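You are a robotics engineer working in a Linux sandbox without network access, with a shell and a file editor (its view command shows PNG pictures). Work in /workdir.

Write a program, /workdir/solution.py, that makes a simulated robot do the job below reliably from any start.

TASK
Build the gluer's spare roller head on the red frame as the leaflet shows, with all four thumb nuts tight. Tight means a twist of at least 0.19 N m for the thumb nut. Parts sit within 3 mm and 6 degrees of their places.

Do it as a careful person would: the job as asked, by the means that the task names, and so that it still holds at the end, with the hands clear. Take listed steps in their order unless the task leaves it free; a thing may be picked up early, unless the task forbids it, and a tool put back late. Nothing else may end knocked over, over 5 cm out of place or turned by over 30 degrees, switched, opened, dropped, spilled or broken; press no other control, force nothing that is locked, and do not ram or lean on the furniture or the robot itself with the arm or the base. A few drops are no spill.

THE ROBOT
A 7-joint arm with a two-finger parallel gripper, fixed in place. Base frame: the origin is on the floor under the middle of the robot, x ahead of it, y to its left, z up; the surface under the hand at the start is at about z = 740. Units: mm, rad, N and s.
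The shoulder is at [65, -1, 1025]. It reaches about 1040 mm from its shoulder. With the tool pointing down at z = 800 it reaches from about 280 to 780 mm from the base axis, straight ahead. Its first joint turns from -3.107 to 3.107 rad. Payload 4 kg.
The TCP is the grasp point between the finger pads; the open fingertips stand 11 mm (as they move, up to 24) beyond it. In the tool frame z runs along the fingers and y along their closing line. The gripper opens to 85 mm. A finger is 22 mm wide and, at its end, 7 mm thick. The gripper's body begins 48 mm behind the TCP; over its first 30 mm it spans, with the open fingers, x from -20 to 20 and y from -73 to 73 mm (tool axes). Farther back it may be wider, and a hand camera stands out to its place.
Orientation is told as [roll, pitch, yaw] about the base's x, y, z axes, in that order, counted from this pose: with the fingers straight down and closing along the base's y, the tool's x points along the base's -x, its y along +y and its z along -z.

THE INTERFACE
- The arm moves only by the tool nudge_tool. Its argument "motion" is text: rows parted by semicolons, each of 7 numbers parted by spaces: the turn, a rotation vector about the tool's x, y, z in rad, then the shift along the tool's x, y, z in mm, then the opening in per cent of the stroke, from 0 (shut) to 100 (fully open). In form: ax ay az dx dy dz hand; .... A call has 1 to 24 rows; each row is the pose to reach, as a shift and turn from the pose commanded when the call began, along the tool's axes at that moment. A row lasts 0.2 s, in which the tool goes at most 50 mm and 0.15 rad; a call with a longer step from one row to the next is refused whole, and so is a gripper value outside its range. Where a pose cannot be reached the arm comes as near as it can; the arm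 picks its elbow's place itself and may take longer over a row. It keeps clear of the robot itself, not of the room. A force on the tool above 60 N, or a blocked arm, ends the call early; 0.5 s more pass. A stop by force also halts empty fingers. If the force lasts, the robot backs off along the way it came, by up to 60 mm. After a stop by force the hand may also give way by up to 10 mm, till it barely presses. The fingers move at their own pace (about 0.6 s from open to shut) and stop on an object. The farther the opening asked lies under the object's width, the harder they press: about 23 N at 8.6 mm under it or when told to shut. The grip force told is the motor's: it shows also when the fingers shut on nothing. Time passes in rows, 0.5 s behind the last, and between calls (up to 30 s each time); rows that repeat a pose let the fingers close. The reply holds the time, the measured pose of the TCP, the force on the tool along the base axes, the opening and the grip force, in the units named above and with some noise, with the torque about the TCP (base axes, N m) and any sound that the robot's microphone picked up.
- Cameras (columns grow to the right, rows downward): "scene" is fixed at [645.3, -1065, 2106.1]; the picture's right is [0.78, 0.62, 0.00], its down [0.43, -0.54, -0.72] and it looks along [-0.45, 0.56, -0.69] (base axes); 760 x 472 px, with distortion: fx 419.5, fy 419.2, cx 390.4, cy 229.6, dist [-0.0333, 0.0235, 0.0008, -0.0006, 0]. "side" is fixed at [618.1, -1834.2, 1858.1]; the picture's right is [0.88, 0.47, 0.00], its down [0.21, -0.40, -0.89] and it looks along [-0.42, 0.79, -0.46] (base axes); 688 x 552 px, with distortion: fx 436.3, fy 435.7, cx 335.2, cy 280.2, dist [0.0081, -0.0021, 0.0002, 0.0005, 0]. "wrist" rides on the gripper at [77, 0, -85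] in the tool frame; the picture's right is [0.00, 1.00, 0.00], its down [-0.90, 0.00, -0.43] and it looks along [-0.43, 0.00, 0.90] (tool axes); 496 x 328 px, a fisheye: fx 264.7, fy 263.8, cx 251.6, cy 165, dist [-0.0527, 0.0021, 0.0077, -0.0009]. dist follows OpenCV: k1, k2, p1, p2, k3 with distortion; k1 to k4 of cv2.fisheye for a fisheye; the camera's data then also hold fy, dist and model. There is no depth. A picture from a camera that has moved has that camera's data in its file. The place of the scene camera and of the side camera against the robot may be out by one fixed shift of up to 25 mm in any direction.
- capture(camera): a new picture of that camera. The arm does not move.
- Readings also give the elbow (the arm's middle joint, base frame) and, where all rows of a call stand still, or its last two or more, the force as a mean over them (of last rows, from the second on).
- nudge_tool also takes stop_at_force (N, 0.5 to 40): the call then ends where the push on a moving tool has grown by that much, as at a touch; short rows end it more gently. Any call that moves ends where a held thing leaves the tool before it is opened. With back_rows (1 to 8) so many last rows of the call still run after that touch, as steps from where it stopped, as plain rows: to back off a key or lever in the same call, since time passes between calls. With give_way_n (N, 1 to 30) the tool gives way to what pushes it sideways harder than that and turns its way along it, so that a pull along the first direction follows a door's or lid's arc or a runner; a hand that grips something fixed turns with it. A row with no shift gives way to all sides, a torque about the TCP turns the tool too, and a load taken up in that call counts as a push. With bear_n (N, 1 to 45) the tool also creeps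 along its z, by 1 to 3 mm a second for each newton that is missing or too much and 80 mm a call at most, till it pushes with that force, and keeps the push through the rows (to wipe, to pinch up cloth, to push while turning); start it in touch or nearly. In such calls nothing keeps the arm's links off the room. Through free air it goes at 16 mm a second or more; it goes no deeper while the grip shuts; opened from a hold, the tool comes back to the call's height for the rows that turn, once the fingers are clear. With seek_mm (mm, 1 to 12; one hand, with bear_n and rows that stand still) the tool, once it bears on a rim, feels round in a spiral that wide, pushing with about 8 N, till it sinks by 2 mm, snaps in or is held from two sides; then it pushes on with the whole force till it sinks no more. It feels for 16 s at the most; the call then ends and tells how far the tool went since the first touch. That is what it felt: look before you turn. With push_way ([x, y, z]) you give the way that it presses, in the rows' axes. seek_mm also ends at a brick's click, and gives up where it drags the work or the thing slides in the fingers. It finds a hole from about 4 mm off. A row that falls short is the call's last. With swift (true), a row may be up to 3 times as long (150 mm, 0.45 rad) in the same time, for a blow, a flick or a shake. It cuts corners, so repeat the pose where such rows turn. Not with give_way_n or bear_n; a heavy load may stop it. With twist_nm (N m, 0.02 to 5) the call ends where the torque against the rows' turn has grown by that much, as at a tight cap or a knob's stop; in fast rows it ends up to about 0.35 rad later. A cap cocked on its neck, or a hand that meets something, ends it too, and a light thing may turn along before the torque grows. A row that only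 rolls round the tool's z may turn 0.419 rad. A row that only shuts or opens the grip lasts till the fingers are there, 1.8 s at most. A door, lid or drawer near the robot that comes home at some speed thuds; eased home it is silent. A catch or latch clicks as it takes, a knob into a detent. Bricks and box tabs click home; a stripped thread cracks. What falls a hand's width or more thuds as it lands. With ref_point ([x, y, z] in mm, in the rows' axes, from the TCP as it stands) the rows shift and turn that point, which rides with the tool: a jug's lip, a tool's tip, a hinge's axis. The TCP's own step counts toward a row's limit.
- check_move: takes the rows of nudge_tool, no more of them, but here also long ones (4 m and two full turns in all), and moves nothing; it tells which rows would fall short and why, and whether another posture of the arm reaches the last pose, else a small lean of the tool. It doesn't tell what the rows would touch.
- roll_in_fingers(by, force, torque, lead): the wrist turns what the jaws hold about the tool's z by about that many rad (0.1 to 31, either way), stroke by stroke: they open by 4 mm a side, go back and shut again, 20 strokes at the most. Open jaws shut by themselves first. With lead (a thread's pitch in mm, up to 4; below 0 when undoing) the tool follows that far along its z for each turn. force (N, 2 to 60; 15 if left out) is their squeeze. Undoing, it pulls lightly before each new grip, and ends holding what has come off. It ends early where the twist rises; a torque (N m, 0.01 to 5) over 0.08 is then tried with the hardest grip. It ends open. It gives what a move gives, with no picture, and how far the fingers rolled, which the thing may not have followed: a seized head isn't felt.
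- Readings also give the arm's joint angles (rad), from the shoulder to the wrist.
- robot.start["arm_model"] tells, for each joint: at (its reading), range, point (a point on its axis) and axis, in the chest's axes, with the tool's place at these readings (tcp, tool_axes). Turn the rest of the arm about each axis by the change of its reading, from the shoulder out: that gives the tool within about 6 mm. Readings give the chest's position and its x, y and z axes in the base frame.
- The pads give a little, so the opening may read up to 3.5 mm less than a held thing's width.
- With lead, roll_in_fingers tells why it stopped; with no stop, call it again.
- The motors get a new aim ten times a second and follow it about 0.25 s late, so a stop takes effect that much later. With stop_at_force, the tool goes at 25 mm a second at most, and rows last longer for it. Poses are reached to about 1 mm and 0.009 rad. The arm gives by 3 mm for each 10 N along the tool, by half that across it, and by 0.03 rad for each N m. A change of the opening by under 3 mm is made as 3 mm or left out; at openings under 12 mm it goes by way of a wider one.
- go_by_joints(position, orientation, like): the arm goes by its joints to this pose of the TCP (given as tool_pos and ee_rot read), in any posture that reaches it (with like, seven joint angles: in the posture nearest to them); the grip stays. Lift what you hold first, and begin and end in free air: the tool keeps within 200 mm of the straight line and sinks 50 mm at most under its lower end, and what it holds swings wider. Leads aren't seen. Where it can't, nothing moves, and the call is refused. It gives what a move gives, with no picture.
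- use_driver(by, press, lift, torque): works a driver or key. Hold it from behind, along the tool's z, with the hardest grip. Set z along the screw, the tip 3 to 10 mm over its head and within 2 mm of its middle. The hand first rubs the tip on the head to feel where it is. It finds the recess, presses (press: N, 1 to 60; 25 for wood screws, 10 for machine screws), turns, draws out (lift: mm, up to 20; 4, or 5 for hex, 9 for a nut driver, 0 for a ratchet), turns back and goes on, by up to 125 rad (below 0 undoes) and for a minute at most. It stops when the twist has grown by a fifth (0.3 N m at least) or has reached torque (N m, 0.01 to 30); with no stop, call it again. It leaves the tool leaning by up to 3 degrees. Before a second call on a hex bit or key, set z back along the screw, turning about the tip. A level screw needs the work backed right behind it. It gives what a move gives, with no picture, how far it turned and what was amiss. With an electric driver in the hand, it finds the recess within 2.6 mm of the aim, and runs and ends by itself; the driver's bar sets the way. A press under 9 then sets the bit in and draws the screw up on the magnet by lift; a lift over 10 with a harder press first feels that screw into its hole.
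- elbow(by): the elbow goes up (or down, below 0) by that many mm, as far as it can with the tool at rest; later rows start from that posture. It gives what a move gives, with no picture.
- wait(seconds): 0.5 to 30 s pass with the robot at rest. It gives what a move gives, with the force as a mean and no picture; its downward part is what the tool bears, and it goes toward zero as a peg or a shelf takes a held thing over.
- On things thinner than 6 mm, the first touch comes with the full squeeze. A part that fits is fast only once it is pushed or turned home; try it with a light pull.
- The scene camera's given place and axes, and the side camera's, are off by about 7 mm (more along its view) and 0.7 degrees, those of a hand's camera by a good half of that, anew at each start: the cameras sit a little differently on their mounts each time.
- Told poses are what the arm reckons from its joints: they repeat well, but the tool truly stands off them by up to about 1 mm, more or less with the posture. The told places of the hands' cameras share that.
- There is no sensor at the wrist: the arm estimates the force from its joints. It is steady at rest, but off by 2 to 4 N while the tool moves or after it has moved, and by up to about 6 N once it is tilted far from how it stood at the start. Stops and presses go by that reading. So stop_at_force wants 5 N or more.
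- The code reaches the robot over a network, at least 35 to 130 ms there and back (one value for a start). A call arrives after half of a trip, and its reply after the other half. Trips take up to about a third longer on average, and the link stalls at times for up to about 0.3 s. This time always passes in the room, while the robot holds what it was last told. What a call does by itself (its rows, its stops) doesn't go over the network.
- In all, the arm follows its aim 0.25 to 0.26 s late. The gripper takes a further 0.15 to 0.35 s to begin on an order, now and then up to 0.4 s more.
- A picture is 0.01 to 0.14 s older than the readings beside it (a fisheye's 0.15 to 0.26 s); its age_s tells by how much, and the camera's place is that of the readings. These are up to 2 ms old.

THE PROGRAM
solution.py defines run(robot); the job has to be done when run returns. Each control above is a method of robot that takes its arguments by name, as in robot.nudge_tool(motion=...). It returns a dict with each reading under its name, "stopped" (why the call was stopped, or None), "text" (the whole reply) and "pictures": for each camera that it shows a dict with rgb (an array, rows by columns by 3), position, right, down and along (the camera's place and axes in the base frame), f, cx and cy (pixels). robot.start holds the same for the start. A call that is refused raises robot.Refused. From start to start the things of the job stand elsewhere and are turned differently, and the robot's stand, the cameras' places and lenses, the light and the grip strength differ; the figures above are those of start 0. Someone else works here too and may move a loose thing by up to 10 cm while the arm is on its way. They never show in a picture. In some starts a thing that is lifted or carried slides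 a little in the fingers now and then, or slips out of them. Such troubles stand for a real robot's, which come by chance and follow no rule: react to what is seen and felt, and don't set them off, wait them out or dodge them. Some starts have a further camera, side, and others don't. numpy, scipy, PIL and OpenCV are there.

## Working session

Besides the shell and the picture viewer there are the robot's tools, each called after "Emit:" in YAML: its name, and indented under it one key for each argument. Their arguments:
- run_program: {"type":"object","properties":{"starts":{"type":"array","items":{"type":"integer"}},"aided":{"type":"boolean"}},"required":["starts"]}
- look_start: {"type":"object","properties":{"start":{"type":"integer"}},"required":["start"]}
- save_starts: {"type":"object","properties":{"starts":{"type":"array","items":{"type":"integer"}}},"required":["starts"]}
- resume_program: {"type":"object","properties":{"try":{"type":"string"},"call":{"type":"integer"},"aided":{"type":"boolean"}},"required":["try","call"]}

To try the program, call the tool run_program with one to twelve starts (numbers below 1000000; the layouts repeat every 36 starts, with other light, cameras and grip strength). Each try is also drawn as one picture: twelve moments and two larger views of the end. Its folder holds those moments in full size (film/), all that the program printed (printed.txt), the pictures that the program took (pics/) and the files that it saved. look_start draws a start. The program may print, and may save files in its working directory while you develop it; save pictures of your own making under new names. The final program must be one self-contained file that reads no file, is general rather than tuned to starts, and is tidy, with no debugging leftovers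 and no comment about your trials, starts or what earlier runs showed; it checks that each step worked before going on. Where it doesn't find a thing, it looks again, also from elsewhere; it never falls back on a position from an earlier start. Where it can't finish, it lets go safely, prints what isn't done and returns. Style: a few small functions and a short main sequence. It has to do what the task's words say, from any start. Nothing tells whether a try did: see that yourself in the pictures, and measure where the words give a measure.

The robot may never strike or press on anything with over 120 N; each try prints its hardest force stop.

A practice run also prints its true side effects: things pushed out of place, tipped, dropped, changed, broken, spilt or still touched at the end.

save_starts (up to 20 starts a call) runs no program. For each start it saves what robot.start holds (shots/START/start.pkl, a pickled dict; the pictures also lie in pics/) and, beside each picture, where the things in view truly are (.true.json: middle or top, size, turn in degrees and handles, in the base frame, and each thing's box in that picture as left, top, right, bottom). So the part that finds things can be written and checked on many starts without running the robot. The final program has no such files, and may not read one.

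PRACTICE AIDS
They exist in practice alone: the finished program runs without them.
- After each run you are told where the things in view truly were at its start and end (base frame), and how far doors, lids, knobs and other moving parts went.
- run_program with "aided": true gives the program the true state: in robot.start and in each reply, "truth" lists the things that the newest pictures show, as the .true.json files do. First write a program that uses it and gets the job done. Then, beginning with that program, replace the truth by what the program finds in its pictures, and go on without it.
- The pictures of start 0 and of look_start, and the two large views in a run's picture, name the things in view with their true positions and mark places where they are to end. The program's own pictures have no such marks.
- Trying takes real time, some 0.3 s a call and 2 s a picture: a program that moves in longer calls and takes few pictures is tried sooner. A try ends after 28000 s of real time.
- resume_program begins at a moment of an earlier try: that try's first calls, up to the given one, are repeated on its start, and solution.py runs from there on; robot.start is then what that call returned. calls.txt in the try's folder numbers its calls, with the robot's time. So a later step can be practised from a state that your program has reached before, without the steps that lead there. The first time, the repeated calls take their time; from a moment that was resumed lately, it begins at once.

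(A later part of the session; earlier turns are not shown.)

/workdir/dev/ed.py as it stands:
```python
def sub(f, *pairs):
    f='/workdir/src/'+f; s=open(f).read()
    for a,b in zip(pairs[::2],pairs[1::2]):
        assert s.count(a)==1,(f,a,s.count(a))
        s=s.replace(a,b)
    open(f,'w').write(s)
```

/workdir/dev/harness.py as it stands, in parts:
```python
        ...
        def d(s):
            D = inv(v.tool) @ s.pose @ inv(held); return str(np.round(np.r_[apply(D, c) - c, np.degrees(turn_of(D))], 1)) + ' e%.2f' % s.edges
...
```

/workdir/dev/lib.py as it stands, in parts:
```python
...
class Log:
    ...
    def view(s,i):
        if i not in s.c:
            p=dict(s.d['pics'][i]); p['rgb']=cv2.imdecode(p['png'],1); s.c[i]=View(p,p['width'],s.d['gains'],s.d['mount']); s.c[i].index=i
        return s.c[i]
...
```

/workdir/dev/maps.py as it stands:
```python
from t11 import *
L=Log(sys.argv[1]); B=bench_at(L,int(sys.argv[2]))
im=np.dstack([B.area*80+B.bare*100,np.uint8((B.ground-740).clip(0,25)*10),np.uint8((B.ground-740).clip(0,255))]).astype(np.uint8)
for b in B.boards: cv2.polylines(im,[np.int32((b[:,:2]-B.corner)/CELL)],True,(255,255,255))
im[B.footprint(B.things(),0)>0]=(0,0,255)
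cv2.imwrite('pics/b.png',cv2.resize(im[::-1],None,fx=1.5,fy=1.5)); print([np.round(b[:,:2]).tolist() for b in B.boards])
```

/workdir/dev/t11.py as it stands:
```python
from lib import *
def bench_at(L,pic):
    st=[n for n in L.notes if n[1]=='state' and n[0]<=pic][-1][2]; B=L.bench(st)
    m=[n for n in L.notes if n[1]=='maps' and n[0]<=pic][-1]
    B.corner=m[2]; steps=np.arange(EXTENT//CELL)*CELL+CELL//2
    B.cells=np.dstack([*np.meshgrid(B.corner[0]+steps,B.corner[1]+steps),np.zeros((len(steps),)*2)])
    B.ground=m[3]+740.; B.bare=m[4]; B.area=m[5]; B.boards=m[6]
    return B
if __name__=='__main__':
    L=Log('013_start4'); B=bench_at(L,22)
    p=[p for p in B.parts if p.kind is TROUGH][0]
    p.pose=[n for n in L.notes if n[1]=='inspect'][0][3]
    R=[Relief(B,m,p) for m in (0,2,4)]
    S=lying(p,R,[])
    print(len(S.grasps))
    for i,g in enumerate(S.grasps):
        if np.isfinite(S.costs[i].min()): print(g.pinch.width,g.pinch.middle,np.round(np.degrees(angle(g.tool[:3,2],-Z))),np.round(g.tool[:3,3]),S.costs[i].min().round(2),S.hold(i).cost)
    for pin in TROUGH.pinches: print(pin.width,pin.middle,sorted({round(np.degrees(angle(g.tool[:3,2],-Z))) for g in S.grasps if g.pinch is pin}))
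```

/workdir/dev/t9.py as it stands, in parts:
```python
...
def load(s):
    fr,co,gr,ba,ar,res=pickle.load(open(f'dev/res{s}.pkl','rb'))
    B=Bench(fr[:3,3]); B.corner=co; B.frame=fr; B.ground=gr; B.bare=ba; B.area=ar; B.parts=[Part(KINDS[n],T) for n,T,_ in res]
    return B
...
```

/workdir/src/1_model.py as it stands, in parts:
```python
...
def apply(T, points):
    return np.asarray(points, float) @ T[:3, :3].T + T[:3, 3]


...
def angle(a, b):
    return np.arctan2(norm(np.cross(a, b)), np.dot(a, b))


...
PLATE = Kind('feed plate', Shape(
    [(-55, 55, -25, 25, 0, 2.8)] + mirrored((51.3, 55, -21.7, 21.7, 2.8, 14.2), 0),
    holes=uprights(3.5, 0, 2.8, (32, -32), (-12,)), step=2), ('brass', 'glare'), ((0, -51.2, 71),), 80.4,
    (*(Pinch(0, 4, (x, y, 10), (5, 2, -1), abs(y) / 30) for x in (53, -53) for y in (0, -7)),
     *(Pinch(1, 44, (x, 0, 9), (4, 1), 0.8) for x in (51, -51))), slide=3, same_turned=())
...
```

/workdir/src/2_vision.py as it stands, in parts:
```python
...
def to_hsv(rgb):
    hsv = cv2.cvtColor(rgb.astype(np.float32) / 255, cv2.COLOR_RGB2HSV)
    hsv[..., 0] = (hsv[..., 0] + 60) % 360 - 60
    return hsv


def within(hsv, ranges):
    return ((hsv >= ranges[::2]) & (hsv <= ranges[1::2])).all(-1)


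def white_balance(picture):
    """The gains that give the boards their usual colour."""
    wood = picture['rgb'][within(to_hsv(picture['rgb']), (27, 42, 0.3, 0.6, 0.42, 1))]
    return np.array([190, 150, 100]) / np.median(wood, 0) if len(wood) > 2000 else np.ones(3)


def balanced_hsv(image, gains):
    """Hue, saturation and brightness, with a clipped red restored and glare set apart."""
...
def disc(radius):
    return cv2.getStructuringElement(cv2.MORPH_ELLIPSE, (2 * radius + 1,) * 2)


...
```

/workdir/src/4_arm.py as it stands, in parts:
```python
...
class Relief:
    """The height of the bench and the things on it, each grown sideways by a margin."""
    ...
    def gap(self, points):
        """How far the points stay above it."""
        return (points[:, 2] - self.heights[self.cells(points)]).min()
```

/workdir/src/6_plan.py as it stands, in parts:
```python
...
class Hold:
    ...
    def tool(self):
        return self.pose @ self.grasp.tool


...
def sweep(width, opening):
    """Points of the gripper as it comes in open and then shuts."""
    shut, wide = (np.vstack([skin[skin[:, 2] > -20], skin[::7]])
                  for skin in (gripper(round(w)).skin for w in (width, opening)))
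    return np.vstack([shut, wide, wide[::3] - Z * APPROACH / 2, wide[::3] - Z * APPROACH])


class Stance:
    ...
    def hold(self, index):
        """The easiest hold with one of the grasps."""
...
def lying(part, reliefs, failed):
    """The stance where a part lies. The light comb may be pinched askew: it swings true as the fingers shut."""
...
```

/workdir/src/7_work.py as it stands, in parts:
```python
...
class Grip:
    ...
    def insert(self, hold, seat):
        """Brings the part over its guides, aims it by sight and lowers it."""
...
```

View /workdir/pics/a.png

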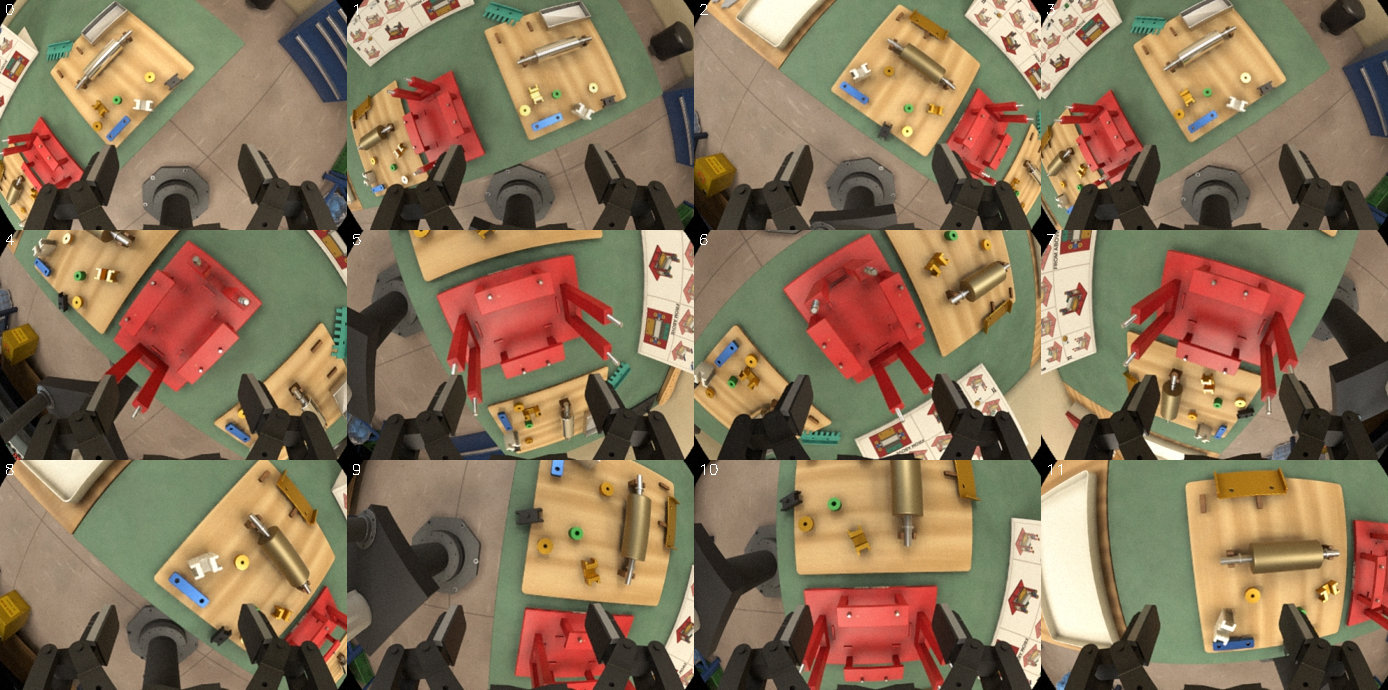

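View /workdir/pics/b.png

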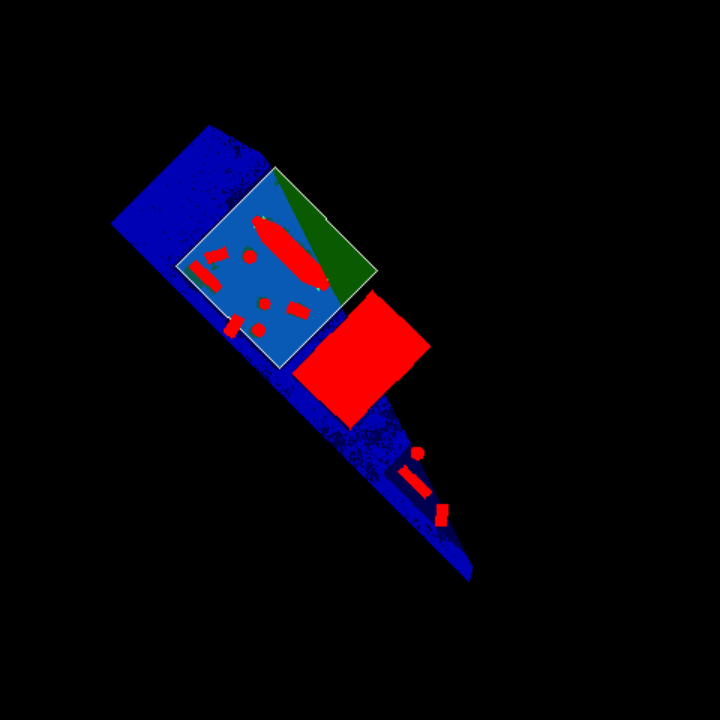

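```bash
cd /workdir && cat > dev/t41.py <<'E'
from t11 import *
for run in sorted(glob.glob('/workdir/runs/02[18]_*'))+sorted(glob.glob('/workdir/runs/030_*')):
    if not os.path.exists(run+'/log.pkl'): continue
    L=Log(os.path.basename(run)); g=L.d['gains']; H=[];G=[];W=[]
    for i in range(min(12,len(L.d['pics']))):
        v=L.view(i); hsv=balanced_hsv(cv2.GaussianBlur(v.image,(0,0),0.6),g)
        m=cv2.erode(np.uint8(within(hsv,(65,160,0.09,0.6,0.15,9))),disc(4))>0; H.append(hsv[m])
        m=cv2.erode(np.uint8(within(hsv,(22,46,0.28,0.7,0.4,9))),disc(7))>0; W.append(hsv[m])
    H=np.vstack(H);W=np.vstack(W); f=lambda A:' '.join(str(np.round(np.percentile(A[:,k],(3,50,97)),2 if k else 0)) for k in range(3))
    print(os.path.basename(run)[:12].ljust(12),np.round(g,2),'mat',f(H),'wood',f(W))
E
python dev/t41.py | tr -s ' '
```

```text
021_start10 [0.88 0.84 0.78] mat [ 93. 98. 103.] [0.21 0.23 0.24] [0.31 0.42 0.5 ] wood [25. 33. 34.] [0.29 0.47 0.52] [0.47 0.67 0.83]
021_start13 [1. 1.01 1.03] mat [ 96. 103. 110.] [0.19 0.21 0.23] [0.34 0.42 0.49] wood [31. 33. 35.] [0.37 0.47 0.52] [0.52 0.74 0.83]
021_start17 [0.99 1.02 1.04] mat [ 91. 98. 108.] [0.2 0.22 0.24] [0.32 0.43 0.51] wood [24. 33. 34.] [0.29 0.47 0.52] [0.48 0.73 0.88]
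021_start18 [1.12 1.06 1.01] mat [ 99. 104. 109.] [0.2 0.22 0.23] [0.36 0.45 0.51] wood [32. 34. 36.] [0.37 0.47 0.51] [0.53 0.75 0.87]
021_start19 [0.79 0.75 0.69] mat [ 92. 97. 103.] [0.22 0.24 0.25] [0.31 0.4 0.47] wood [28. 33. 35.] [0.29 0.46 0.52] [0.45 0.63 0.8 ]
021_start2 [1.06 1.02 1.02] mat [ 97. 103. 111.] [0.2 0.22 0.24] [0.38 0.49 0.56] wood [26. 34. 36.] [0.29 0.45 0.51] [0.46 0.74 0.96]
021_start5 [1.23 1.19 1.2 ] mat [100. 106. 110.] [0.19 0.21 0.22] [0.37 0.48 0.54] wood [31. 34. 38.] [0.39 0.47 0.52] [0.53 0.8 0.93]
021_start6 [0.78 0.77 0.75] mat [80. 86. 92.] [0.22 0.24 0.27] [0.37 0.46 0.53] wood [25. 32. 34.] [0.3 0.46 0.53] [0.51 0.69 0.88]
021_start7 [1.12 1.11 1.11] mat [ 96. 103. 109.] [0.19 0.21 0.23] [0.37 0.48 0.55] wood [32. 33. 37.] [0.38 0.47 0.52] [0.54 0.83 0.97]
021_start9 [1.06 1.05 1.03] mat [ 95. 101. 108.] [0.2 0.22 0.25] [0.37 0.48 0.55] wood [32. 34. 36.] [0.38 0.47 0.52] [0.53 0.81 0.94]
028_start0 [1. 1. 1.] mat [ 94. 100. 108.] [0.2 0.22 0.25] [0.33 0.45 0.54] wood [26. 33. 36.] [0.3 0.47 0.52] [0.48 0.73 0.9 ]
028_start10 [0.87 0.83 0.79] mat [ 95. 100. 106.] [0.2 0.22 0.24] [0.33 0.44 0.5 ] wood [26. 33. 36.] [0.29 0.46 0.51] [0.46 0.69 0.84]
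028_start11 [0.86 0.85 0.81] mat [ 86. 92. 127.] [0.22 0.24 0.29] [0.41 0.51 0.58] wood [27. 33. 37.] [0.29 0.46 0.52] [0.51 0.75 0.97]
028_start13 [0.99 1.01 1.02] mat [ 94. 101. 108.] [0.19 0.21 0.24] [0.32 0.42 0.49] wood [26. 33. 36.] [0.3 0.47 0.52] [0.44 0.72 0.84]
028_start14 [0.91 0.86 0.83] mat [ 93. 98. 105.] [0.21 0.23 0.26] [0.32 0.42 0.49] wood [26. 33. 35.] [0.29 0.46 0.52] [0.44 0.67 0.81]
028_start18 [1.14 1.08 1.04] mat [101. 106. 112.] [0.19 0.21 0.22] [0.37 0.46 0.54] wood [31. 33. 36.] [0.32 0.46 0.51] [0.48 0.73 0.89]
028_start19 [0.89 0.85 0.78] mat [ 93. 98. 104.] [0.22 0.24 0.26] [0.34 0.45 0.52] wood [28. 33. 38.] [0.29 0.46 0.52] [0.47 0.71 0.9 ]
028_start2 [1.01 0.97 0.98] mat [ 96. 102. 109.] [0.19 0.21 0.23] [0.35 0.45 0.51] wood [30. 33. 35.] [0.33 0.47 0.53] [0.51 0.75 0.91]
028_start3 [0.83 0.82 0.83] mat [ 94. 99. 105.] [0.2 0.22 0.24] [0.35 0.45 0.53] wood [27. 33. 37.] [0.3 0.46 0.51] [0.46 0.72 0.87]
028_start7 [1.09 1.07 1.06] mat [ 95. 102. 108.] [0.2 0.22 0.24] [0.36 0.46 0.53] wood [30. 33. 38.] [0.33 0.47 0.52] [0.52 0.77 0.91]
030_start37 [0.97 0.89 0.83] mat [ 97. 103. 108.] [0.2 0.22 0.24] [0.31 0.41 0.48] wood [27. 33. 37.] [0.3 0.46 0.51] [0.44 0.68 0.82]
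030_start40 [0.96 0.88 0.82] mat [ 98. 103. 107.] [0.21 0.23 0.24] [0.34 0.43 0.48] wood [32. 34. 38.] [0.31 0.46 0.51] [0.46 0.71 0.83]
030_start41 [1.06 1.03 0.91] mat [79. 83. 88.] [0.31 0.33 0.35] [0.42 0.53 0.6 ] wood [32. 35. 41.] [0.36 0.41 0.59] [0.53 0.7 0.98]
030_start42 [1.09 1.03 1.02] mat [ 97. 104. 112.] [0.19 0.21 0.24] [0.36 0.46 0.53] wood [31. 33. 37.] [0.35 0.47 0.52] [0.56 0.76 0.89]
030_start43 [0.89 0.87 0.88] mat [ 93. 99. 104.] [0.2 0.22 0.24] [0.32 0.41 0.46] wood [30. 33. 36.] [0.33 0.47 0.52] [0.52 0.69 0.8 ]
030_start44 [0.99 0.93 0.9 ] mat [ 96. 103. 109.] [0.19 0.21 0.24] [0.35 0.46 0.54] wood [31. 33. 37.] [0.32 0.46 0.51] [0.48 0.76 0.88]
030_start45 [1.18 1.15 1.16] mat [ 96. 104. 112.] [0.19 0.21 0.24] [0.36 0.46 0.55] wood [29. 34. 36.] [0.32 0.46 0.52] [0.51 0.77 0.95]
030_start48 [1.03 0.97 0.93] mat [ 99. 104. 110.] [0.19 0.21 0.22] [0.33 0.42 0.52] wood [30. 33. 36.] [0.32 0.46 0.52] [0.47 0.71 0.87]
030_start51 [1.01 0.96 0.93] mat [ 97. 104. 111.] [0.19 0.21 0.24] [0.36 0.45 0.52] wood [31. 34. 37.] [0.33 0.46 0.51] [0.47 0.74 0.88]
030_start52 [0.89 0.86 0.78] mat [ 92. 98. 104.] [0.21 0.23 0.25] [0.35 0.44 0.51] wood [26. 33. 37.] [0.29 0.46 0.52] [0.47 0.7 0.87]
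030_start53 [0.95 0.92 0.9 ] mat [ 93. 99. 109.] [0.2 0.23 0.25] [0.31 0.42 0.5 ] wood [26. 33. 37.] [0.3 0.47 0.52] [0.47 0.71 0.86]
030_start55 [0.85 0.79 0.75] mat [ 90. 95. 102.] [0.21 0.23 0.25] [0.39 0.51 0.58] wood [27. 33. 37.] [0.29 0.46 0.51] [0.5 0.77 0.91]
```

```bash
cd /workdir && ls shots | wc -l && cat > dev/t42.py <<'E'
from t11 import *
def wb(rgb,steps):
    gains=np.ones(3); rgb=cv2.GaussianBlur(rgb,(0,0),1.5); n=[]
    for ranges,usual in steps:
        m=within(to_hsv(rgb*gains),ranges); n.append(m.sum())
        if m.sum()>2000: gains=usual/np.median(rgb[m],0)
    return gains,n
M=((60,170,0.1,0.45,0.2,1),np.array([97.5,115,89.5])); W=((28,41,0.38,0.58,0.5,9),np.array([190,150,100]))
for run in sorted(glob.glob('/workdir/runs/02[18]_*'))+sorted(glob.glob('/workdir/runs/030_*')):
    if not os.path.exists(run+'/log.pkl'): continue
    L=Log(os.path.basename(run)); P=[cv2.imdecode(p['png'],1) for p in L.d['pics'][:12]]
    f=lambda g:'%.2f(%.3f %.3f)'%(g[1],g[0]/g[1],g[2]/g[1])
    print(os.path.basename(run)[:12].ljust(12),'old',f(L.d['gains']),'mat',f(wb(P[0],[M])[0]),'both',f(wb(P[0],[M,W])[0]),wb(P[0],[M,W])[1],'all',f(wb(np.vstack(P),[M,W])[0]),'per pic',' '.join('%.2f'%wb(p,[M])[0][1] for p in P[:8]))
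E
python dev/t42.py | sed 's/np.int64//g'
```

```text
20
021_start10  old 0.84(1.050 0.932) mat 0.83(1.043 0.949) both 0.83(1.051 0.930) [(48232), (26434)] all 0.92(1.043 0.937) per pic 0.83 0.95 0.81 1.03 0.86 0.91 0.85 0.86
021_start13  old 1.01(0.987 1.017) mat 1.04(0.980 1.004) both 1.00(0.984 1.010) [(45367), (30002)] all 1.05(0.990 1.014) per pic 1.04 1.00 1.14 1.13 1.13 1.12 1.10 1.02
021_start17  old 1.02(0.970 1.021) mat 1.04(0.960 1.016) both 1.01(0.968 1.024) [(39411), (29818)] all 1.04(0.965 1.032) per pic 1.04 1.02 0.95 1.11 1.13 1.12 1.08 1.19
021_start18  old 1.06(1.057 0.949) mat 1.05(1.060 0.941) both 1.06(1.063 0.949) [(53439), (26123)] all 1.09(1.059 0.948) per pic 1.05 1.00 1.13 1.07 1.07 1.14 1.05 0.98
021_start19  old 0.75(1.060 0.920) mat 0.75(1.045 0.944) both 0.75(1.061 0.918) [(45347), (25755)] all 0.87(1.054 0.930) per pic 0.75 0.83 0.79 0.89 0.80 0.88 0.85 0.87
021_start2   old 1.02(1.034 1.000) mat 1.01(1.039 0.986) both 1.02(1.034 1.000) [(48983), (28642)] all 0.97(1.039 0.994) per pic 1.01 0.90 0.91 0.97 1.00 1.00
021_start5   old 1.19(1.030 1.012) mat 1.22(1.035 1.002) both 1.19(1.030 1.012) [(46380), (27204)] all 1.14(1.032 1.011) per pic 1.22 1.13 1.11 1.15 1.10 1.08 1.19 1.13
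021_start6   old 0.77(1.011 0.972) mat 0.70(0.958 0.995) both 0.77(0.999 0.980) [(56324), (9712)] all 0.81(0.990 0.984) per pic 0.70 0.82 0.72 0.78 0.79 0.80 0.78 0.83
021_start7   old 1.11(1.012 1.000) mat 1.11(1.002 0.999) both 1.11(1.006 1.000) [(52895), (24302)] all 1.03(1.016 0.993) per pic 1.11 1.10 1.15 1.03 1.08 1.08 1.06 0.96
021_start9   old 1.05(1.012 0.983) mat 1.03(1.010 0.979) both 1.03(1.015 0.986) [(58208), (23621)] all 0.99(1.019 0.984) per pic 1.03 0.97 1.02 0.99 0.98 1.03 0.97 1.05
028_start0   old 1.00(1.000 1.000) mat 0.99(0.993 0.992) both 0.99(0.996 1.007) [(57211), (28353)] all 1.02(0.996 1.000) per pic 0.99 0.94 0.97 1.08 1.01 1.01 1.11 0.99
028_start10  old 0.83(1.046 0.945) mat 0.79(1.033 0.948) both 0.83(1.047 0.943) [(36463), (18233)] all 0.89(1.048 0.941) per pic 0.79 0.81 0.97 0.83 0.89 0.87 0.98 0.83
028_start11  old 0.85(1.014 0.959) mat 0.81(0.987 0.987) both 0.83(1.018 0.960) [(48318), (23912)] all 0.80(1.013 0.972) per pic 0.81 0.73 0.72 0.70 0.75 0.71 0.78 0.79
028_start13  old 1.01(0.988 1.014) mat 0.99(0.974 1.003) both 0.97(0.985 1.027) [(35339), (21332)] all 1.06(0.983 1.018) per pic 0.99 1.03 1.02 1.11 1.08 1.11 1.04 0.98
028_start14  old 0.86(1.055 0.967) mat 0.86(1.052 0.984) both 0.86(1.051 0.956) [(51830), (25810)] all 0.94(1.049 0.972) per pic 0.86 1.00 0.91 0.93 0.94 0.86 0.94 0.90
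028_start18  old 1.08(1.054 0.965) mat 1.05(1.060 0.941) both 1.09(1.053 0.958) [(57197), (29039)] all 1.09(1.058 0.961) per pic 1.05 1.04 1.00 1.07 1.12 1.06 0.93 1.03
028_start19  old 0.85(1.053 0.922) mat 0.84(1.046 0.935) both 0.84(1.059 0.934) [(31476), (17886)] all 0.85(1.062 0.931) per pic 0.84 0.92 0.78 0.79 0.88 0.83 0.94 0.88
028_start2   old 0.97(1.038 1.007) mat 0.96(1.028 0.983) both 0.97(1.038 1.007) [(50527), (27626)] all 0.99(1.035 1.003) per pic 0.96 0.99 0.96 1.04 0.98 0.97 1.00 1.00
028_start3   old 0.82(1.022 1.022) mat 0.79(1.006 1.024) both 0.80(1.022 1.019) [(43790), (27045)] all 0.85(1.024 1.017) per pic 0.79 0.85 0.81 0.85 0.87 0.78 0.83 0.82
028_start7   old 1.07(1.013 0.993) mat 1.06(1.006 0.989) both 1.06(1.015 0.989) [(49606), (23771)] all 1.06(1.010 0.996) per pic 1.06 1.14 1.01 1.10 1.06 0.95 1.01 1.02
030_start37  old 0.89(1.098 0.939) mat 0.90(1.085 0.931) both 0.89(1.097 0.933) [(29169), (21514)] all 0.98(1.095 0.936) per pic 0.90 0.87 0.91 0.97 1.02 1.06 0.96 1.03
030_start40  old 0.88(1.094 0.934) mat 0.88(1.089 0.935) both 0.88(1.099 0.934) [(37240), (21599)] all 0.93(1.102 0.933) per pic 0.88 0.88 0.89 0.92 0.90 0.93 0.92 0.93
030_start41  old 1.03(1.027 0.885) mat 0.82(0.996 1.035) both 0.83(1.004 1.017) [(31948), (18412)] all 0.91(1.005 1.028) per pic 0.82 0.94 0.83 0.91 0.89 0.90 0.91 0.87
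030_start42  old 1.03(1.063 0.993) mat 1.05(1.060 0.984) both 1.03(1.063 0.993) [(56175), (23928)] all 1.03(1.063 0.993) per pic 1.05 1.06 0.99 0.98 1.10 0.93 0.94 1.10
030_start43  old 0.87(1.024 1.012) mat 0.88(1.002 1.002) both 0.86(1.022 1.006) [(39619), (23286)] all 0.97(1.023 1.023) per pic 0.88 0.98 0.95 1.01 1.01 0.92 0.95 0.98
030_start44  old 0.93(1.062 0.967) mat 0.93(1.053 0.957) both 0.94(1.056 0.961) [(27684), (20244)] all 0.93(1.062 0.950) per pic 0.93 0.97 0.83 0.98 0.92 0.84 0.92 0.86
030_start45  old 1.15(1.031 1.016) mat 1.12(1.040 1.002) both 1.15(1.029 1.020) [(57998), (28366)] all 1.13(1.034 1.008) per pic 1.12 1.06 1.22 1.01 1.14 1.17 1.15 1.20
030_start48  old 0.97(1.061 0.966) mat 0.96(1.060 0.943) both 0.97(1.066 0.969) [(44601), (28997)] all 1.04(1.060 0.960) per pic 0.96 1.15 1.04 0.97 1.12 1.03 1.06 1.04
030_start51  old 0.96(1.046 0.963) mat 0.96(1.038 0.943) both 0.96(1.052 0.960) [(44964), (26642)] all 0.97(1.049 0.960) per pic 0.96 0.95 0.91 0.92 0.96 0.96 0.96 0.93
030_start52  old 0.86(1.035 0.906) mat 0.86(1.016 0.916) both 0.86(1.035 0.906) [(39290), (26428)] all 0.90(1.037 0.913) per pic 0.86 0.94 0.93 0.89 0.91 0.93 0.89 0.88
030_start53  old 0.92(1.027 0.979) mat 0.94(1.024 0.979) both 0.91(1.030 0.982) [(50168), (30795)] all 0.97(1.027 0.987) per pic 0.94 1.03 0.98 0.96 1.03 1.01 0.98 0.92
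030_start55  old 0.79(1.069 0.947) mat 0.80(1.054 0.959) both 0.79(1.074 0.940) [(41621), (27621)] all 0.75(1.069 0.946) per pic 0.80 0.70 0.66 0.72 0.74 0.71 0.71 0.68
```

```bash
cd /workdir && python - <<'E'
import sys; sys.path.insert(0,'dev')
from ed import sub
sub('2_vision.py','''    """The gains that give the boards their usual colour."""
    wood = picture['rgb'][within(to_hsv(picture['rgb']), (27, 42, 0.3, 0.6, 0.42, 1))]
    return np.array([190, 150, 100]) / np.median(wood, 0) if len(wood) > 2000 else np.ones(3)
''','''    """The gains that give the mat and then, more exactly, the boards their usual colours."""
    rgb, gains = cv2.GaussianBlur(picture['rgb'], (0, 0), 1.5), np.ones(3)
    for ranges, usual in (((60, 170, 0.1, 0.45, 0.2, 1), (98, 115, 90)), ((28, 41, 0.38, 0.58, 0.5, 9), (190, 150, 100))):
        pixels = rgb[within(to_hsv(rgb * gains), ranges)]
        if len(pixels) > 2000:
            gains = usual / np.median(pixels, 0)
    return gains
''')
E
cat > dev/t43.py <<'E'
from t11 import *
L=Log('030_start51'); B=bench_at(L,70)
p=[p for p in B.parts if p.kind is PLATE][0]; p.pose=[n for n in L.notes if n[1]=='inspect'][-1][3]
print(np.round(p.pose,2))
R=[Relief(B,m,p) for m in (0,2,4)]; S=lying(p,R,[])
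print(len(S.grasps))
for i,g in enumerate(S.grasps):
    if np.isfinite(S.costs[i].min()):
        t=S.tools[i,S.costs[i].argmin()]
        print(g.pinch.width,g.pinch.middle,np.round(np.degrees(angle(g.tool[:3,2],-Z))),np.round(g.tool[:3,3]),S.costs[i].min().round(2),S.hold(i).cost, R[0].gap(apply(t,sweep(g.pinch.width,g.pinch.width+7))).round(1))
E
python dev/t43.py | head -50; python dev/v.py 030_start51 1.2 2 59 60 61 68; python dev/maps.py 030_start51 70
```

```text
[[-8.8000e-01  4.8000e-01 -0.0000e+00  3.9819e+02]
 [-4.8000e-01 -8.8000e-01  0.0000e+00  8.4548e+02]
 [-0.0000e+00  0.0000e+00  1.0000e+00  7.4126e+02]
 [ 0.0000e+00  0.0000e+00  0.0000e+00  1.0000e+00]]
560
44 (51, 0, 9) 40.0 [65.  0. 25.] 0.74 inf -6.6
44 (51, 0, 9) 40.0 [68.  0. 22.] 0.72 inf -9.8
44 (51, 0, 9) 50.0 [64.  0. 26.] 0.82 inf -4.0
44 (51, 0, 9) 50.0 [64.  0. 26.] 0.83 inf -28.1
44 (51, 0, 9) 40.0 [65.  0. 25.] 0.76 inf -7.3
44 (51, 0, 9) 40.0 [68.  0. 22.] 0.74 inf -10.5
[[[62.0, 665.0], [257.0, 449.0], [488.0, 657.0], [293.0, 873.0]], [[470.0, 230.0], [675.0, 24.0], [894.0, 243.0], [689.0, 448.0]]]
```

View /workdir/pics/a.png

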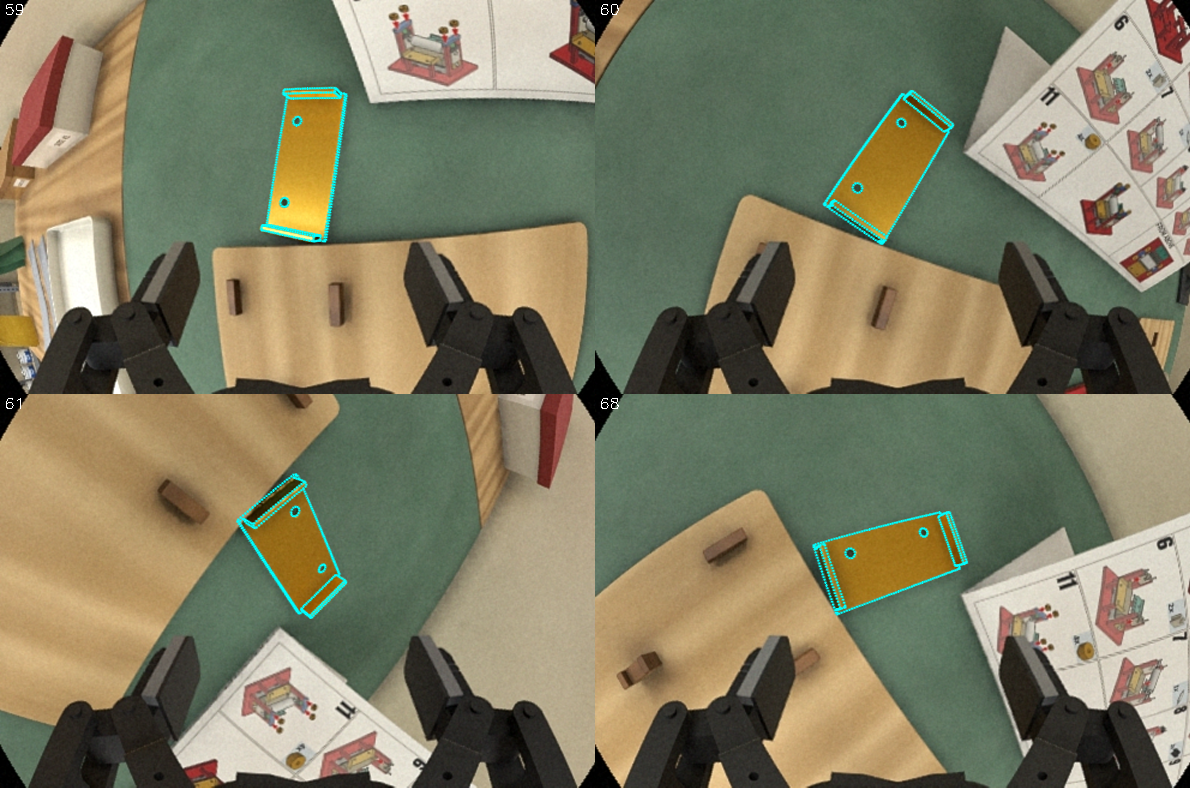

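```bash
cd /workdir && ls shots/3 shots/3/pics; python - <<'E'
import json,glob
d=json.load(open(glob.glob('/workdir/shots/3/pics/*scene.true.json')[0]))
print(type(d)); 
for t in (d if isinstance(d,list) else d.get('things',d)): print(str(t)[:260])
E
du -sh shots
```

```text
shots/3:
pics
start.pkl

shots/3/pics:
000_scene.json
000_scene.png
000_scene.true.json
000_side.json
000_side.png
000_side.true.json
000_wrist.json
000_wrist.png
000_wrist.true.json
<class 'dict'>
{'name': 'roller frame', 'centre': [416.0, 462.0, 823.0], 'size': [230.0, 160.0, 166.0], 'yaw': 44.0, 'tilt': 0, 'foot_top_z': [740.0, 906.0], 'box': [514, 230, 578, 279]}
{'name': 'glue trough', 'centre': [795.0, 343.0, 762.0], 'size': [132.0, 58.0, 27.0], 'yaw': -112.0, 'tilt': 7, 'foot_top_z': [740.0, 785.0], 'box': [607, 310, 642, 338]}
{'name': 'short bearing block', 'centre': [271.0, 551.0, 760.0], 'size': [21.0, 41.0, 22.0], 'yaw': 123.0, 'tilt': 0, 'foot_top_z': [749.0, 771.0], 'box': [519, 229, 529, 235]}
{'name': 'tall bearing block', 'centre': [116.0, 581.0, 769.0], 'size': [21.0, 41.0, 48.0], 'yaw': -32.0, 'tilt': 15, 'foot_top_z': [740.0, 798.0], 'box': [492, 206, 502, 219]}
{'name': 'keeper block', 'centre': [37.0, 636.0, 750.0], 'size': [21.0, 41.0, 20.0], 'yaw': 57.0, 'tilt': 0, 'foot_top_z': [740.0, 760.0], 'box': [483, 198, 492, 206]}
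{'name': 'green buffer', 'centre': [169.0, 625.0, 758.0], 'size': [20.0, 20.0, 18.0], 'yaw': 125.0, 'tilt': 0, 'foot_top_z': [749.0, 766.0], 'box': [508, 211, 513, 216]}
{'name': 'bridge bar', 'centre': [93.0, 682.0, 763.0], 'size': [18.0, 74.0, 10.0], 'yaw': 38.0, 'tilt': 0, 'foot_top_z': [758.0, 768.0], 'box': [501, 194, 506, 206]}
{'name': 'short bearing block', 'centre': [552.0, 303.0, 760.0], 'size': [21.0, 41.0, 22.0], 'yaw': -148.0, 'tilt': 0, 'foot_top_z': [749.0, 771.0], 'box': [557, 293, 566, 306]}
{'name': 'tall bearing block', 'centre': [641.0, 210.0, 773.0], 'size': [21.0, 41.0, 48.0], 'yaw': -100.0, 'tilt': 0, 'foot_top_z': [749.0, 796.0], 'box': [567, 318, 584, 335]}
{'name': 'keeper block', 'centre': [667.0, 165.0, 759.0], 'size': [21.0, 41.0, 20.0], 'yaw': -45.0, 'tilt': 0, 'foot_top_z': [749.0, 769.0], 'box': [570, 337, 583, 344]}
{'name': 'green buffer', 'centre': [584.0, 232.0, 758.0], 'size': [20.0, 20.0, 18.0], 'yaw': -131.0, 'tilt': 0, 'foot_top_z': [749.0, 766.0], 'box': [559, 313, 566, 320]}
{'name': 'bridge bar', 'centre': [491.0, 244.0, 763.0], 'size': [18.0, 74.0, 10.0], 'yaw': 45.0, 'tilt': 0, 'foot_top_z': [758.0, 768.0], 'box': [536, 293, 548, 310]}
{'name': 'ribbed glue roller', 'centre': [268.0, 706.0, 775.0], 'size': [200.0, 47.0, 47.0], 'yaw': -52.0, 'tilt': 11, 'foot_top_z': [747.0, 803.0], 'box': [530, 195, 546, 226]}
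{'name': 'chrome roller', 'centre': [663.0, 288.0, 775.0], 'size': [200.0, 36.0, 36.0], 'yaw': -45.0, 'tilt': 11, 'foot_top_z': [754.0, 796.0], 'box': [575, 292, 602, 339]}
{'name': 'brass feed plate', 'centre': [362.0, 821.0, 755.0], 'size': [110.0, 50.0, 15.0], 'yaw': 172.0, 'tilt': 8, 'foot_top_z': [740.0, 770.0], 'box': [552, 199, 576, 217]}
{'name': 'stripper comb', 'centre': [673.0, 404.0, 765.0], 'size': [110.0, 50.0, 15.0], 'yaw': -45.0, 'tilt': 0, 'foot_top_z': [758.0, 773.0], 'box': [588, 285, 611, 310]}
78M	shots
```

Emit:
save_starts:
  starts: [72,73,74,75,76,77,78,79,80,81,82,83,84,85,86,87,88,89,90,91]

```text
shots/72: start.pkl, pics/000_scene.true.json, pics/000_wrist.true.json, pics/000_side.true.json
shots/73: start.pkl, pics/000_scene.true.json, pics/000_wrist.true.json, pics/000_side.true.json
shots/74: start.pkl, pics/000_scene.true.json, pics/000_wrist.true.json, pics/000_side.true.json
shots/75: start.pkl, pics/000_scene.true.json, pics/000_wrist.true.json, pics/000_side.true.json
shots/76: start.pkl, pics/000_scene.true.json, pics/000_wrist.true.json, pics/000_side.true.json
shots/77: start.pkl, pics/000_scene.true.json, pics/000_wrist.true.json, pics/000_side.true.json
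shots/78: start.pkl, pics/000_scene.true.json, pics/000_wrist.true.json, pics/000_side.true.json
shots/79: start.pkl, pics/000_scene.true.json, pics/000_wrist.true.json, pics/000_side.true.json
shots/80: start.pkl, pics/000_scene.true.json, pics/000_wrist.true.json, pics/000_side.true.json
shots/81: start.pkl, pics/000_scene.true.json, pics/000_wrist.true.json, pics/000_side.true.json
shots/82: start.pkl, pics/000_scene.true.json, pics/000_wrist.true.json, pics/000_side.true.json
shots/83: start.pkl, pics/000_scene.true.json, pics/000_wrist.true.json, pics/000_side.true.json
shots/84: start.pkl, pics/000_scene.true.json, pics/000_wrist.true.json, pics/000_side.true.json
shots/85: start.pkl, pics/000_scene.true.json, pics/000_wrist.true.json, pics/000_side.true.json
shots/86: start.pkl, pics/000_scene.true.json, pics/000_wrist.true.json, pics/000_side.true.json
shots/87: start.pkl, pics/000_scene.true.json, pics/000_wrist.true.json, pics/000_side.true.json
shots/88: start.pkl, pics/000_scene.true.json, pics/000_wrist.true.json, pics/000_side.true.json
shots/89: start.pkl, pics/000_scene.true.json, pics/000_wrist.true.json, pics/000_side.true.json
shots/90: start.pkl, pics/000_scene.true.json, pics/000_wrist.true.json, pics/000_side.true.json
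shots/91: start.pkl, pics/000_scene.true.json, pics/000_wrist.true.json, pics/000_side.true.json
```

Emit:
save_starts:
  starts: [108,109,110,111,112,113,114,115,116,117,118,119,120,121,122,123,124,125,126,127]

```text
shots/108: start.pkl, pics/000_scene.true.json, pics/000_wrist.true.json, pics/000_side.true.json
shots/109: start.pkl, pics/000_scene.true.json, pics/000_wrist.true.json, pics/000_side.true.json
shots/110: start.pkl, pics/000_scene.true.json, pics/000_wrist.true.json, pics/000_side.true.json
shots/111: start.pkl, pics/000_scene.true.json, pics/000_wrist.true.json, pics/000_side.true.json
shots/112: start.pkl, pics/000_scene.true.json, pics/000_wrist.true.json, pics/000_side.true.json
shots/113: start.pkl, pics/000_scene.true.json, pics/000_wrist.true.json, pics/000_side.true.json
shots/114: start.pkl, pics/000_scene.true.json, pics/000_wrist.true.json, pics/000_side.true.json
shots/115: start.pkl, pics/000_scene.true.json, pics/000_wrist.true.json, pics/000_side.true.json
shots/116: start.pkl, pics/000_scene.true.json, pics/000_wrist.true.json, pics/000_side.true.json
shots/117: start.pkl, pics/000_scene.true.json, pics/000_wrist.true.json, pics/000_side.true.json
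shots/118: start.pkl, pics/000_scene.true.json, pics/000_wrist.true.json, pics/000_side.true.json
shots/119: start.pkl, pics/000_scene.true.json, pics/000_wrist.true.json, pics/000_side.true.json
shots/120: start.pkl, pics/000_scene.true.json, pics/000_wrist.true.json, pics/000_side.true.json
shots/121: start.pkl, pics/000_scene.true.json, pics/000_wrist.true.json, pics/000_side.true.json
shots/122: start.pkl, pics/000_scene.true.json, pics/000_wrist.true.json, pics/000_side.true.json
shots/123: start.pkl, pics/000_scene.true.json, pics/000_wrist.true.json, pics/000_side.true.json
shots/124: start.pkl, pics/000_scene.true.json, pics/000_wrist.true.json, pics/000_side.true.json
shots/125: start.pkl, pics/000_scene.true.json, pics/000_wrist.true.json, pics/000_side.true.json
shots/126: start.pkl, pics/000_scene.true.json, pics/000_wrist.true.json, pics/000_side.true.json
shots/127: start.pkl, pics/000_scene.true.json, pics/000_wrist.true.json, pics/000_side.true.json
```

Emit:
save_starts:
  starts: [144,145,146,147,148,149,150,151,152,153,154,155,156,157,158,159,160,161,162,163]

```text
shots/144: start.pkl, pics/000_scene.true.json, pics/000_wrist.true.json, pics/000_side.true.json
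shots/145: start.pkl, pics/000_scene.true.json, pics/000_wrist.true.json, pics/000_side.true.json
shots/146: start.pkl, pics/000_scene.true.json, pics/000_wrist.true.json, pics/000_side.true.json
shots/147: start.pkl, pics/000_scene.true.json, pics/000_wrist.true.json, pics/000_side.true.json
shots/148: start.pkl, pics/000_scene.true.json, pics/000_wrist.true.json, pics/000_side.true.json
shots/149: start.pkl, pics/000_scene.true.json, pics/000_wrist.true.json, pics/000_side.true.json
shots/150: start.pkl, pics/000_scene.true.json, pics/000_wrist.true.json, pics/000_side.true.json
shots/151: start.pkl, pics/000_scene.true.json, pics/000_wrist.true.json, pics/000_side.true.json
shots/152: start.pkl, pics/000_scene.true.json, pics/000_wrist.true.json, pics/000_side.true.json
shots/153: start.pkl, pics/000_scene.true.json, pics/000_wrist.true.json, pics/000_side.true.json
shots/154: start.pkl, pics/000_scene.true.json, pics/000_wrist.true.json, pics/000_side.true.json
shots/155: start.pkl, pics/000_scene.true.json, pics/000_wrist.true.json, pics/000_side.true.json
shots/156: start.pkl, pics/000_scene.true.json, pics/000_wrist.true.json, pics/000_side.true.json
shots/157: start.pkl, pics/000_scene.true.json, pics/000_wrist.true.json, pics/000_side.true.json
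shots/158: start.pkl, pics/000_scene.true.json, pics/000_wrist.true.json, pics/000_side.true.json
shots/159: start.pkl, pics/000_scene.true.json, pics/000_wrist.true.json, pics/000_side.true.json
shots/160: start.pkl, pics/000_scene.true.json, pics/000_wrist.true.json, pics/000_side.true.json
shots/161: start.pkl, pics/000_scene.true.json, pics/000_wrist.true.json, pics/000_side.true.json
shots/162: start.pkl, pics/000_scene.true.json, pics/000_wrist.true.json, pics/000_side.true.json
shots/163: start.pkl, pics/000_scene.true.json, pics/000_wrist.true.json, pics/000_side.true.json
```

Emit:
save_starts:
  starts: [180,181,182,183,184,185,186,187,188,189,190,191,192,193,194,195,196,197,198,199]

```text
shots/180: start.pkl, pics/000_scene.true.json, pics/000_wrist.true.json, pics/000_side.true.json
shots/181: start.pkl, pics/000_scene.true.json, pics/000_wrist.true.json, pics/000_side.true.json
shots/182: start.pkl, pics/000_scene.true.json, pics/000_wrist.true.json, pics/000_side.true.json
shots/183: start.pkl, pics/000_scene.true.json, pics/000_wrist.true.json, pics/000_side.true.json
shots/184: start.pkl, pics/000_scene.true.json, pics/000_wrist.true.json, pics/000_side.true.json
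shots/185: start.pkl, pics/000_scene.true.json, pics/000_wrist.true.json, pics/000_side.true.json
shots/186: start.pkl, pics/000_scene.true.json, pics/000_wrist.true.json, pics/000_side.true.json
shots/187: start.pkl, pics/000_scene.true.json, pics/000_wrist.true.json, pics/000_side.true.json
shots/188: start.pkl, pics/000_scene.true.json, pics/000_wrist.true.json, pics/000_side.true.json
shots/189: start.pkl, pics/000_scene.true.json, pics/000_wrist.true.json, pics/000_side.true.json
shots/190: start.pkl, pics/000_scene.true.json, pics/000_wrist.true.json, pics/000_side.true.json
shots/191: start.pkl, pics/000_scene.true.json, pics/000_wrist.true.json, pics/000_side.true.json
shots/192: start.pkl, pics/000_scene.true.json, pics/000_wrist.true.json, pics/000_side.true.json
shots/193: start.pkl, pics/000_scene.true.json, pics/000_wrist.true.json, pics/000_side.true.json
shots/194: start.pkl, pics/000_scene.true.json, pics/000_wrist.true.json, pics/000_side.true.json
shots/195: start.pkl, pics/000_scene.true.json, pics/000_wrist.true.json, pics/000_side.true.json
shots/196: start.pkl, pics/000_scene.true.json, pics/000_wrist.true.json, pics/000_side.true.json
shots/197: start.pkl, pics/000_scene.true.json, pics/000_wrist.true.json, pics/000_side.true.json
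shots/198: start.pkl, pics/000_scene.true.json, pics/000_wrist.true.json, pics/000_side.true.json
shots/199: start.pkl, pics/000_scene.true.json, pics/000_wrist.true.json, pics/000_side.true.json
```

Emit:
save_starts:
  starts: [216,217,218,219,220,221,222,223,224,225,226,227,228,229,230,231,232,233,234,235]

```text
shots/216: start.pkl, pics/000_scene.true.json, pics/000_wrist.true.json, pics/000_side.true.json
shots/217: start.pkl, pics/000_scene.true.json, pics/000_wrist.true.json, pics/000_side.true.json
shots/218: start.pkl, pics/000_scene.true.json, pics/000_wrist.true.json, pics/000_side.true.json
shots/219: start.pkl, pics/000_scene.true.json, pics/000_wrist.true.json, pics/000_side.true.json
shots/220: start.pkl, pics/000_scene.true.json, pics/000_wrist.true.json, pics/000_side.true.json
shots/221: start.pkl, pics/000_scene.true.json, pics/000_wrist.true.json, pics/000_side.true.json
shots/222: start.pkl, pics/000_scene.true.json, pics/000_wrist.true.json, pics/000_side.true.json
shots/223: start.pkl, pics/000_scene.true.json, pics/000_wrist.true.json, pics/000_side.true.json
shots/224: start.pkl, pics/000_scene.true.json, pics/000_wrist.true.json, pics/000_side.true.json
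shots/225: start.pkl, pics/000_scene.true.json, pics/000_wrist.true.json, pics/000_side.true.json
shots/226: start.pkl, pics/000_scene.true.json, pics/000_wrist.true.json, pics/000_side.true.json
shots/227: start.pkl, pics/000_scene.true.json, pics/000_wrist.true.json, pics/000_side.true.json
shots/228: start.pkl, pics/000_scene.true.json, pics/000_wrist.true.json, pics/000_side.true.json
shots/229: start.pkl, pics/000_scene.true.json, pics/000_wrist.true.json, pics/000_side.true.json
shots/230: start.pkl, pics/000_scene.true.json, pics/000_wrist.true.json, pics/000_side.true.json
shots/231: start.pkl, pics/000_scene.true.json, pics/000_wrist.true.json, pics/000_side.true.json
shots/232: start.pkl, pics/000_scene.true.json, pics/000_wrist.true.json, pics/000_side.true.json
shots/233: start.pkl, pics/000_scene.true.json, pics/000_wrist.true.json, pics/000_side.true.json
shots/234: start.pkl, pics/000_scene.true.json, pics/000_wrist.true.json, pics/000_side.true.json
shots/235: start.pkl, pics/000_scene.true.json, pics/000_wrist.true.json, pics/000_side.true.json
```

Emit:
save_starts:
  starts: [252,253,254,255,256,257,258,259,260,261,262,263,264,265,266,267,268,269,270,271]

```text
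shots/252: start.pkl, pics/000_scene.true.json, pics/000_wrist.true.json, pics/000_side.true.json
shots/253: start.pkl, pics/000_scene.true.json, pics/000_wrist.true.json, pics/000_side.true.json
shots/254: start.pkl, pics/000_scene.true.json, pics/000_wrist.true.json, pics/000_side.true.json
shots/255: start.pkl, pics/000_scene.true.json, pics/000_wrist.true.json, pics/000_side.true.json
shots/256: start.pkl, pics/000_scene.true.json, pics/000_wrist.true.json, pics/000_side.true.json
shots/257: start.pkl, pics/000_scene.true.json, pics/000_wrist.true.json, pics/000_side.true.json
shots/258: start.pkl, pics/000_scene.true.json, pics/000_wrist.true.json, pics/000_side.true.json
shots/259: start.pkl, pics/000_scene.true.json, pics/000_wrist.true.json, pics/000_side.true.json
shots/260: start.pkl, pics/000_scene.true.json, pics/000_wrist.true.json, pics/000_side.true.json
shots/261: start.pkl, pics/000_scene.true.json, pics/000_wrist.true.json, pics/000_side.true.json
shots/262: start.pkl, pics/000_scene.true.json, pics/000_wrist.true.json, pics/000_side.true.json
shots/263: start.pkl, pics/000_scene.true.json, pics/000_wrist.true.json, pics/000_side.true.json
shots/264: start.pkl, pics/000_scene.true.json, pics/000_wrist.true.json, pics/000_side.true.json
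shots/265: start.pkl, pics/000_scene.true.json, pics/000_wrist.true.json, pics/000_side.true.json
shots/266: start.pkl, pics/000_scene.true.json, pics/000_wrist.true.json, pics/000_side.true.json
shots/267: start.pkl, pics/000_scene.true.json, pics/000_wrist.true.json, pics/000_side.true.json
shots/268: start.pkl, pics/000_scene.true.json, pics/000_wrist.true.json, pics/000_side.true.json
shots/269: start.pkl, pics/000_scene.true.json, pics/000_wrist.true.json, pics/000_side.true.json
shots/270: start.pkl, pics/000_scene.true.json, pics/000_wrist.true.json, pics/000_side.true.json
shots/271: start.pkl, pics/000_scene.true.json, pics/000_wrist.true.json, pics/000_side.true.json
```

Emit:
save_starts:
  starts: [288,289,290,291,292,293,294,295,296,297,298,299,300,301,302,303,304,305,306,307]

```text
shots/288: start.pkl, pics/000_scene.true.json, pics/000_wrist.true.json, pics/000_side.true.json
shots/289: start.pkl, pics/000_scene.true.json, pics/000_wrist.true.json, pics/000_side.true.json
shots/290: start.pkl, pics/000_scene.true.json, pics/000_wrist.true.json, pics/000_side.true.json
shots/291: start.pkl, pics/000_scene.true.json, pics/000_wrist.true.json, pics/000_side.true.json
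shots/292: start.pkl, pics/000_scene.true.json, pics/000_wrist.true.json, pics/000_side.true.json
shots/293: start.pkl, pics/000_scene.true.json, pics/000_wrist.true.json, pics/000_side.true.json
shots/294: start.pkl, pics/000_scene.true.json, pics/000_wrist.true.json, pics/000_side.true.json
shots/295: start.pkl, pics/000_scene.true.json, pics/000_wrist.true.json, pics/000_side.true.json
shots/296: start.pkl, pics/000_scene.true.json, pics/000_wrist.true.json, pics/000_side.true.json
shots/297: start.pkl, pics/000_scene.true.json, pics/000_wrist.true.json, pics/000_side.true.json
shots/298: start.pkl, pics/000_scene.true.json, pics/000_wrist.true.json, pics/000_side.true.json
shots/299: start.pkl, pics/000_scene.true.json, pics/000_wrist.true.json, pics/000_side.true.json
shots/300: start.pkl, pics/000_scene.true.json, pics/000_wrist.true.json, pics/000_side.true.json
shots/301: start.pkl, pics/000_scene.true.json, pics/000_wrist.true.json, pics/000_side.true.json
shots/302: start.pkl, pics/000_scene.true.json, pics/000_wrist.true.json, pics/000_side.true.json
shots/303: start.pkl, pics/000_scene.true.json, pics/000_wrist.true.json, pics/000_side.true.json
shots/304: start.pkl, pics/000_scene.true.json, pics/000_wrist.true.json, pics/000_side.true.json
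shots/305: start.pkl, pics/000_scene.true.json, pics/000_wrist.true.json, pics/000_side.true.json
shots/306: start.pkl, pics/000_scene.true.json, pics/000_wrist.true.json, pics/000_side.true.json
shots/307: start.pkl, pics/000_scene.true.json, pics/000_wrist.true.json, pics/000_side.true.json
```

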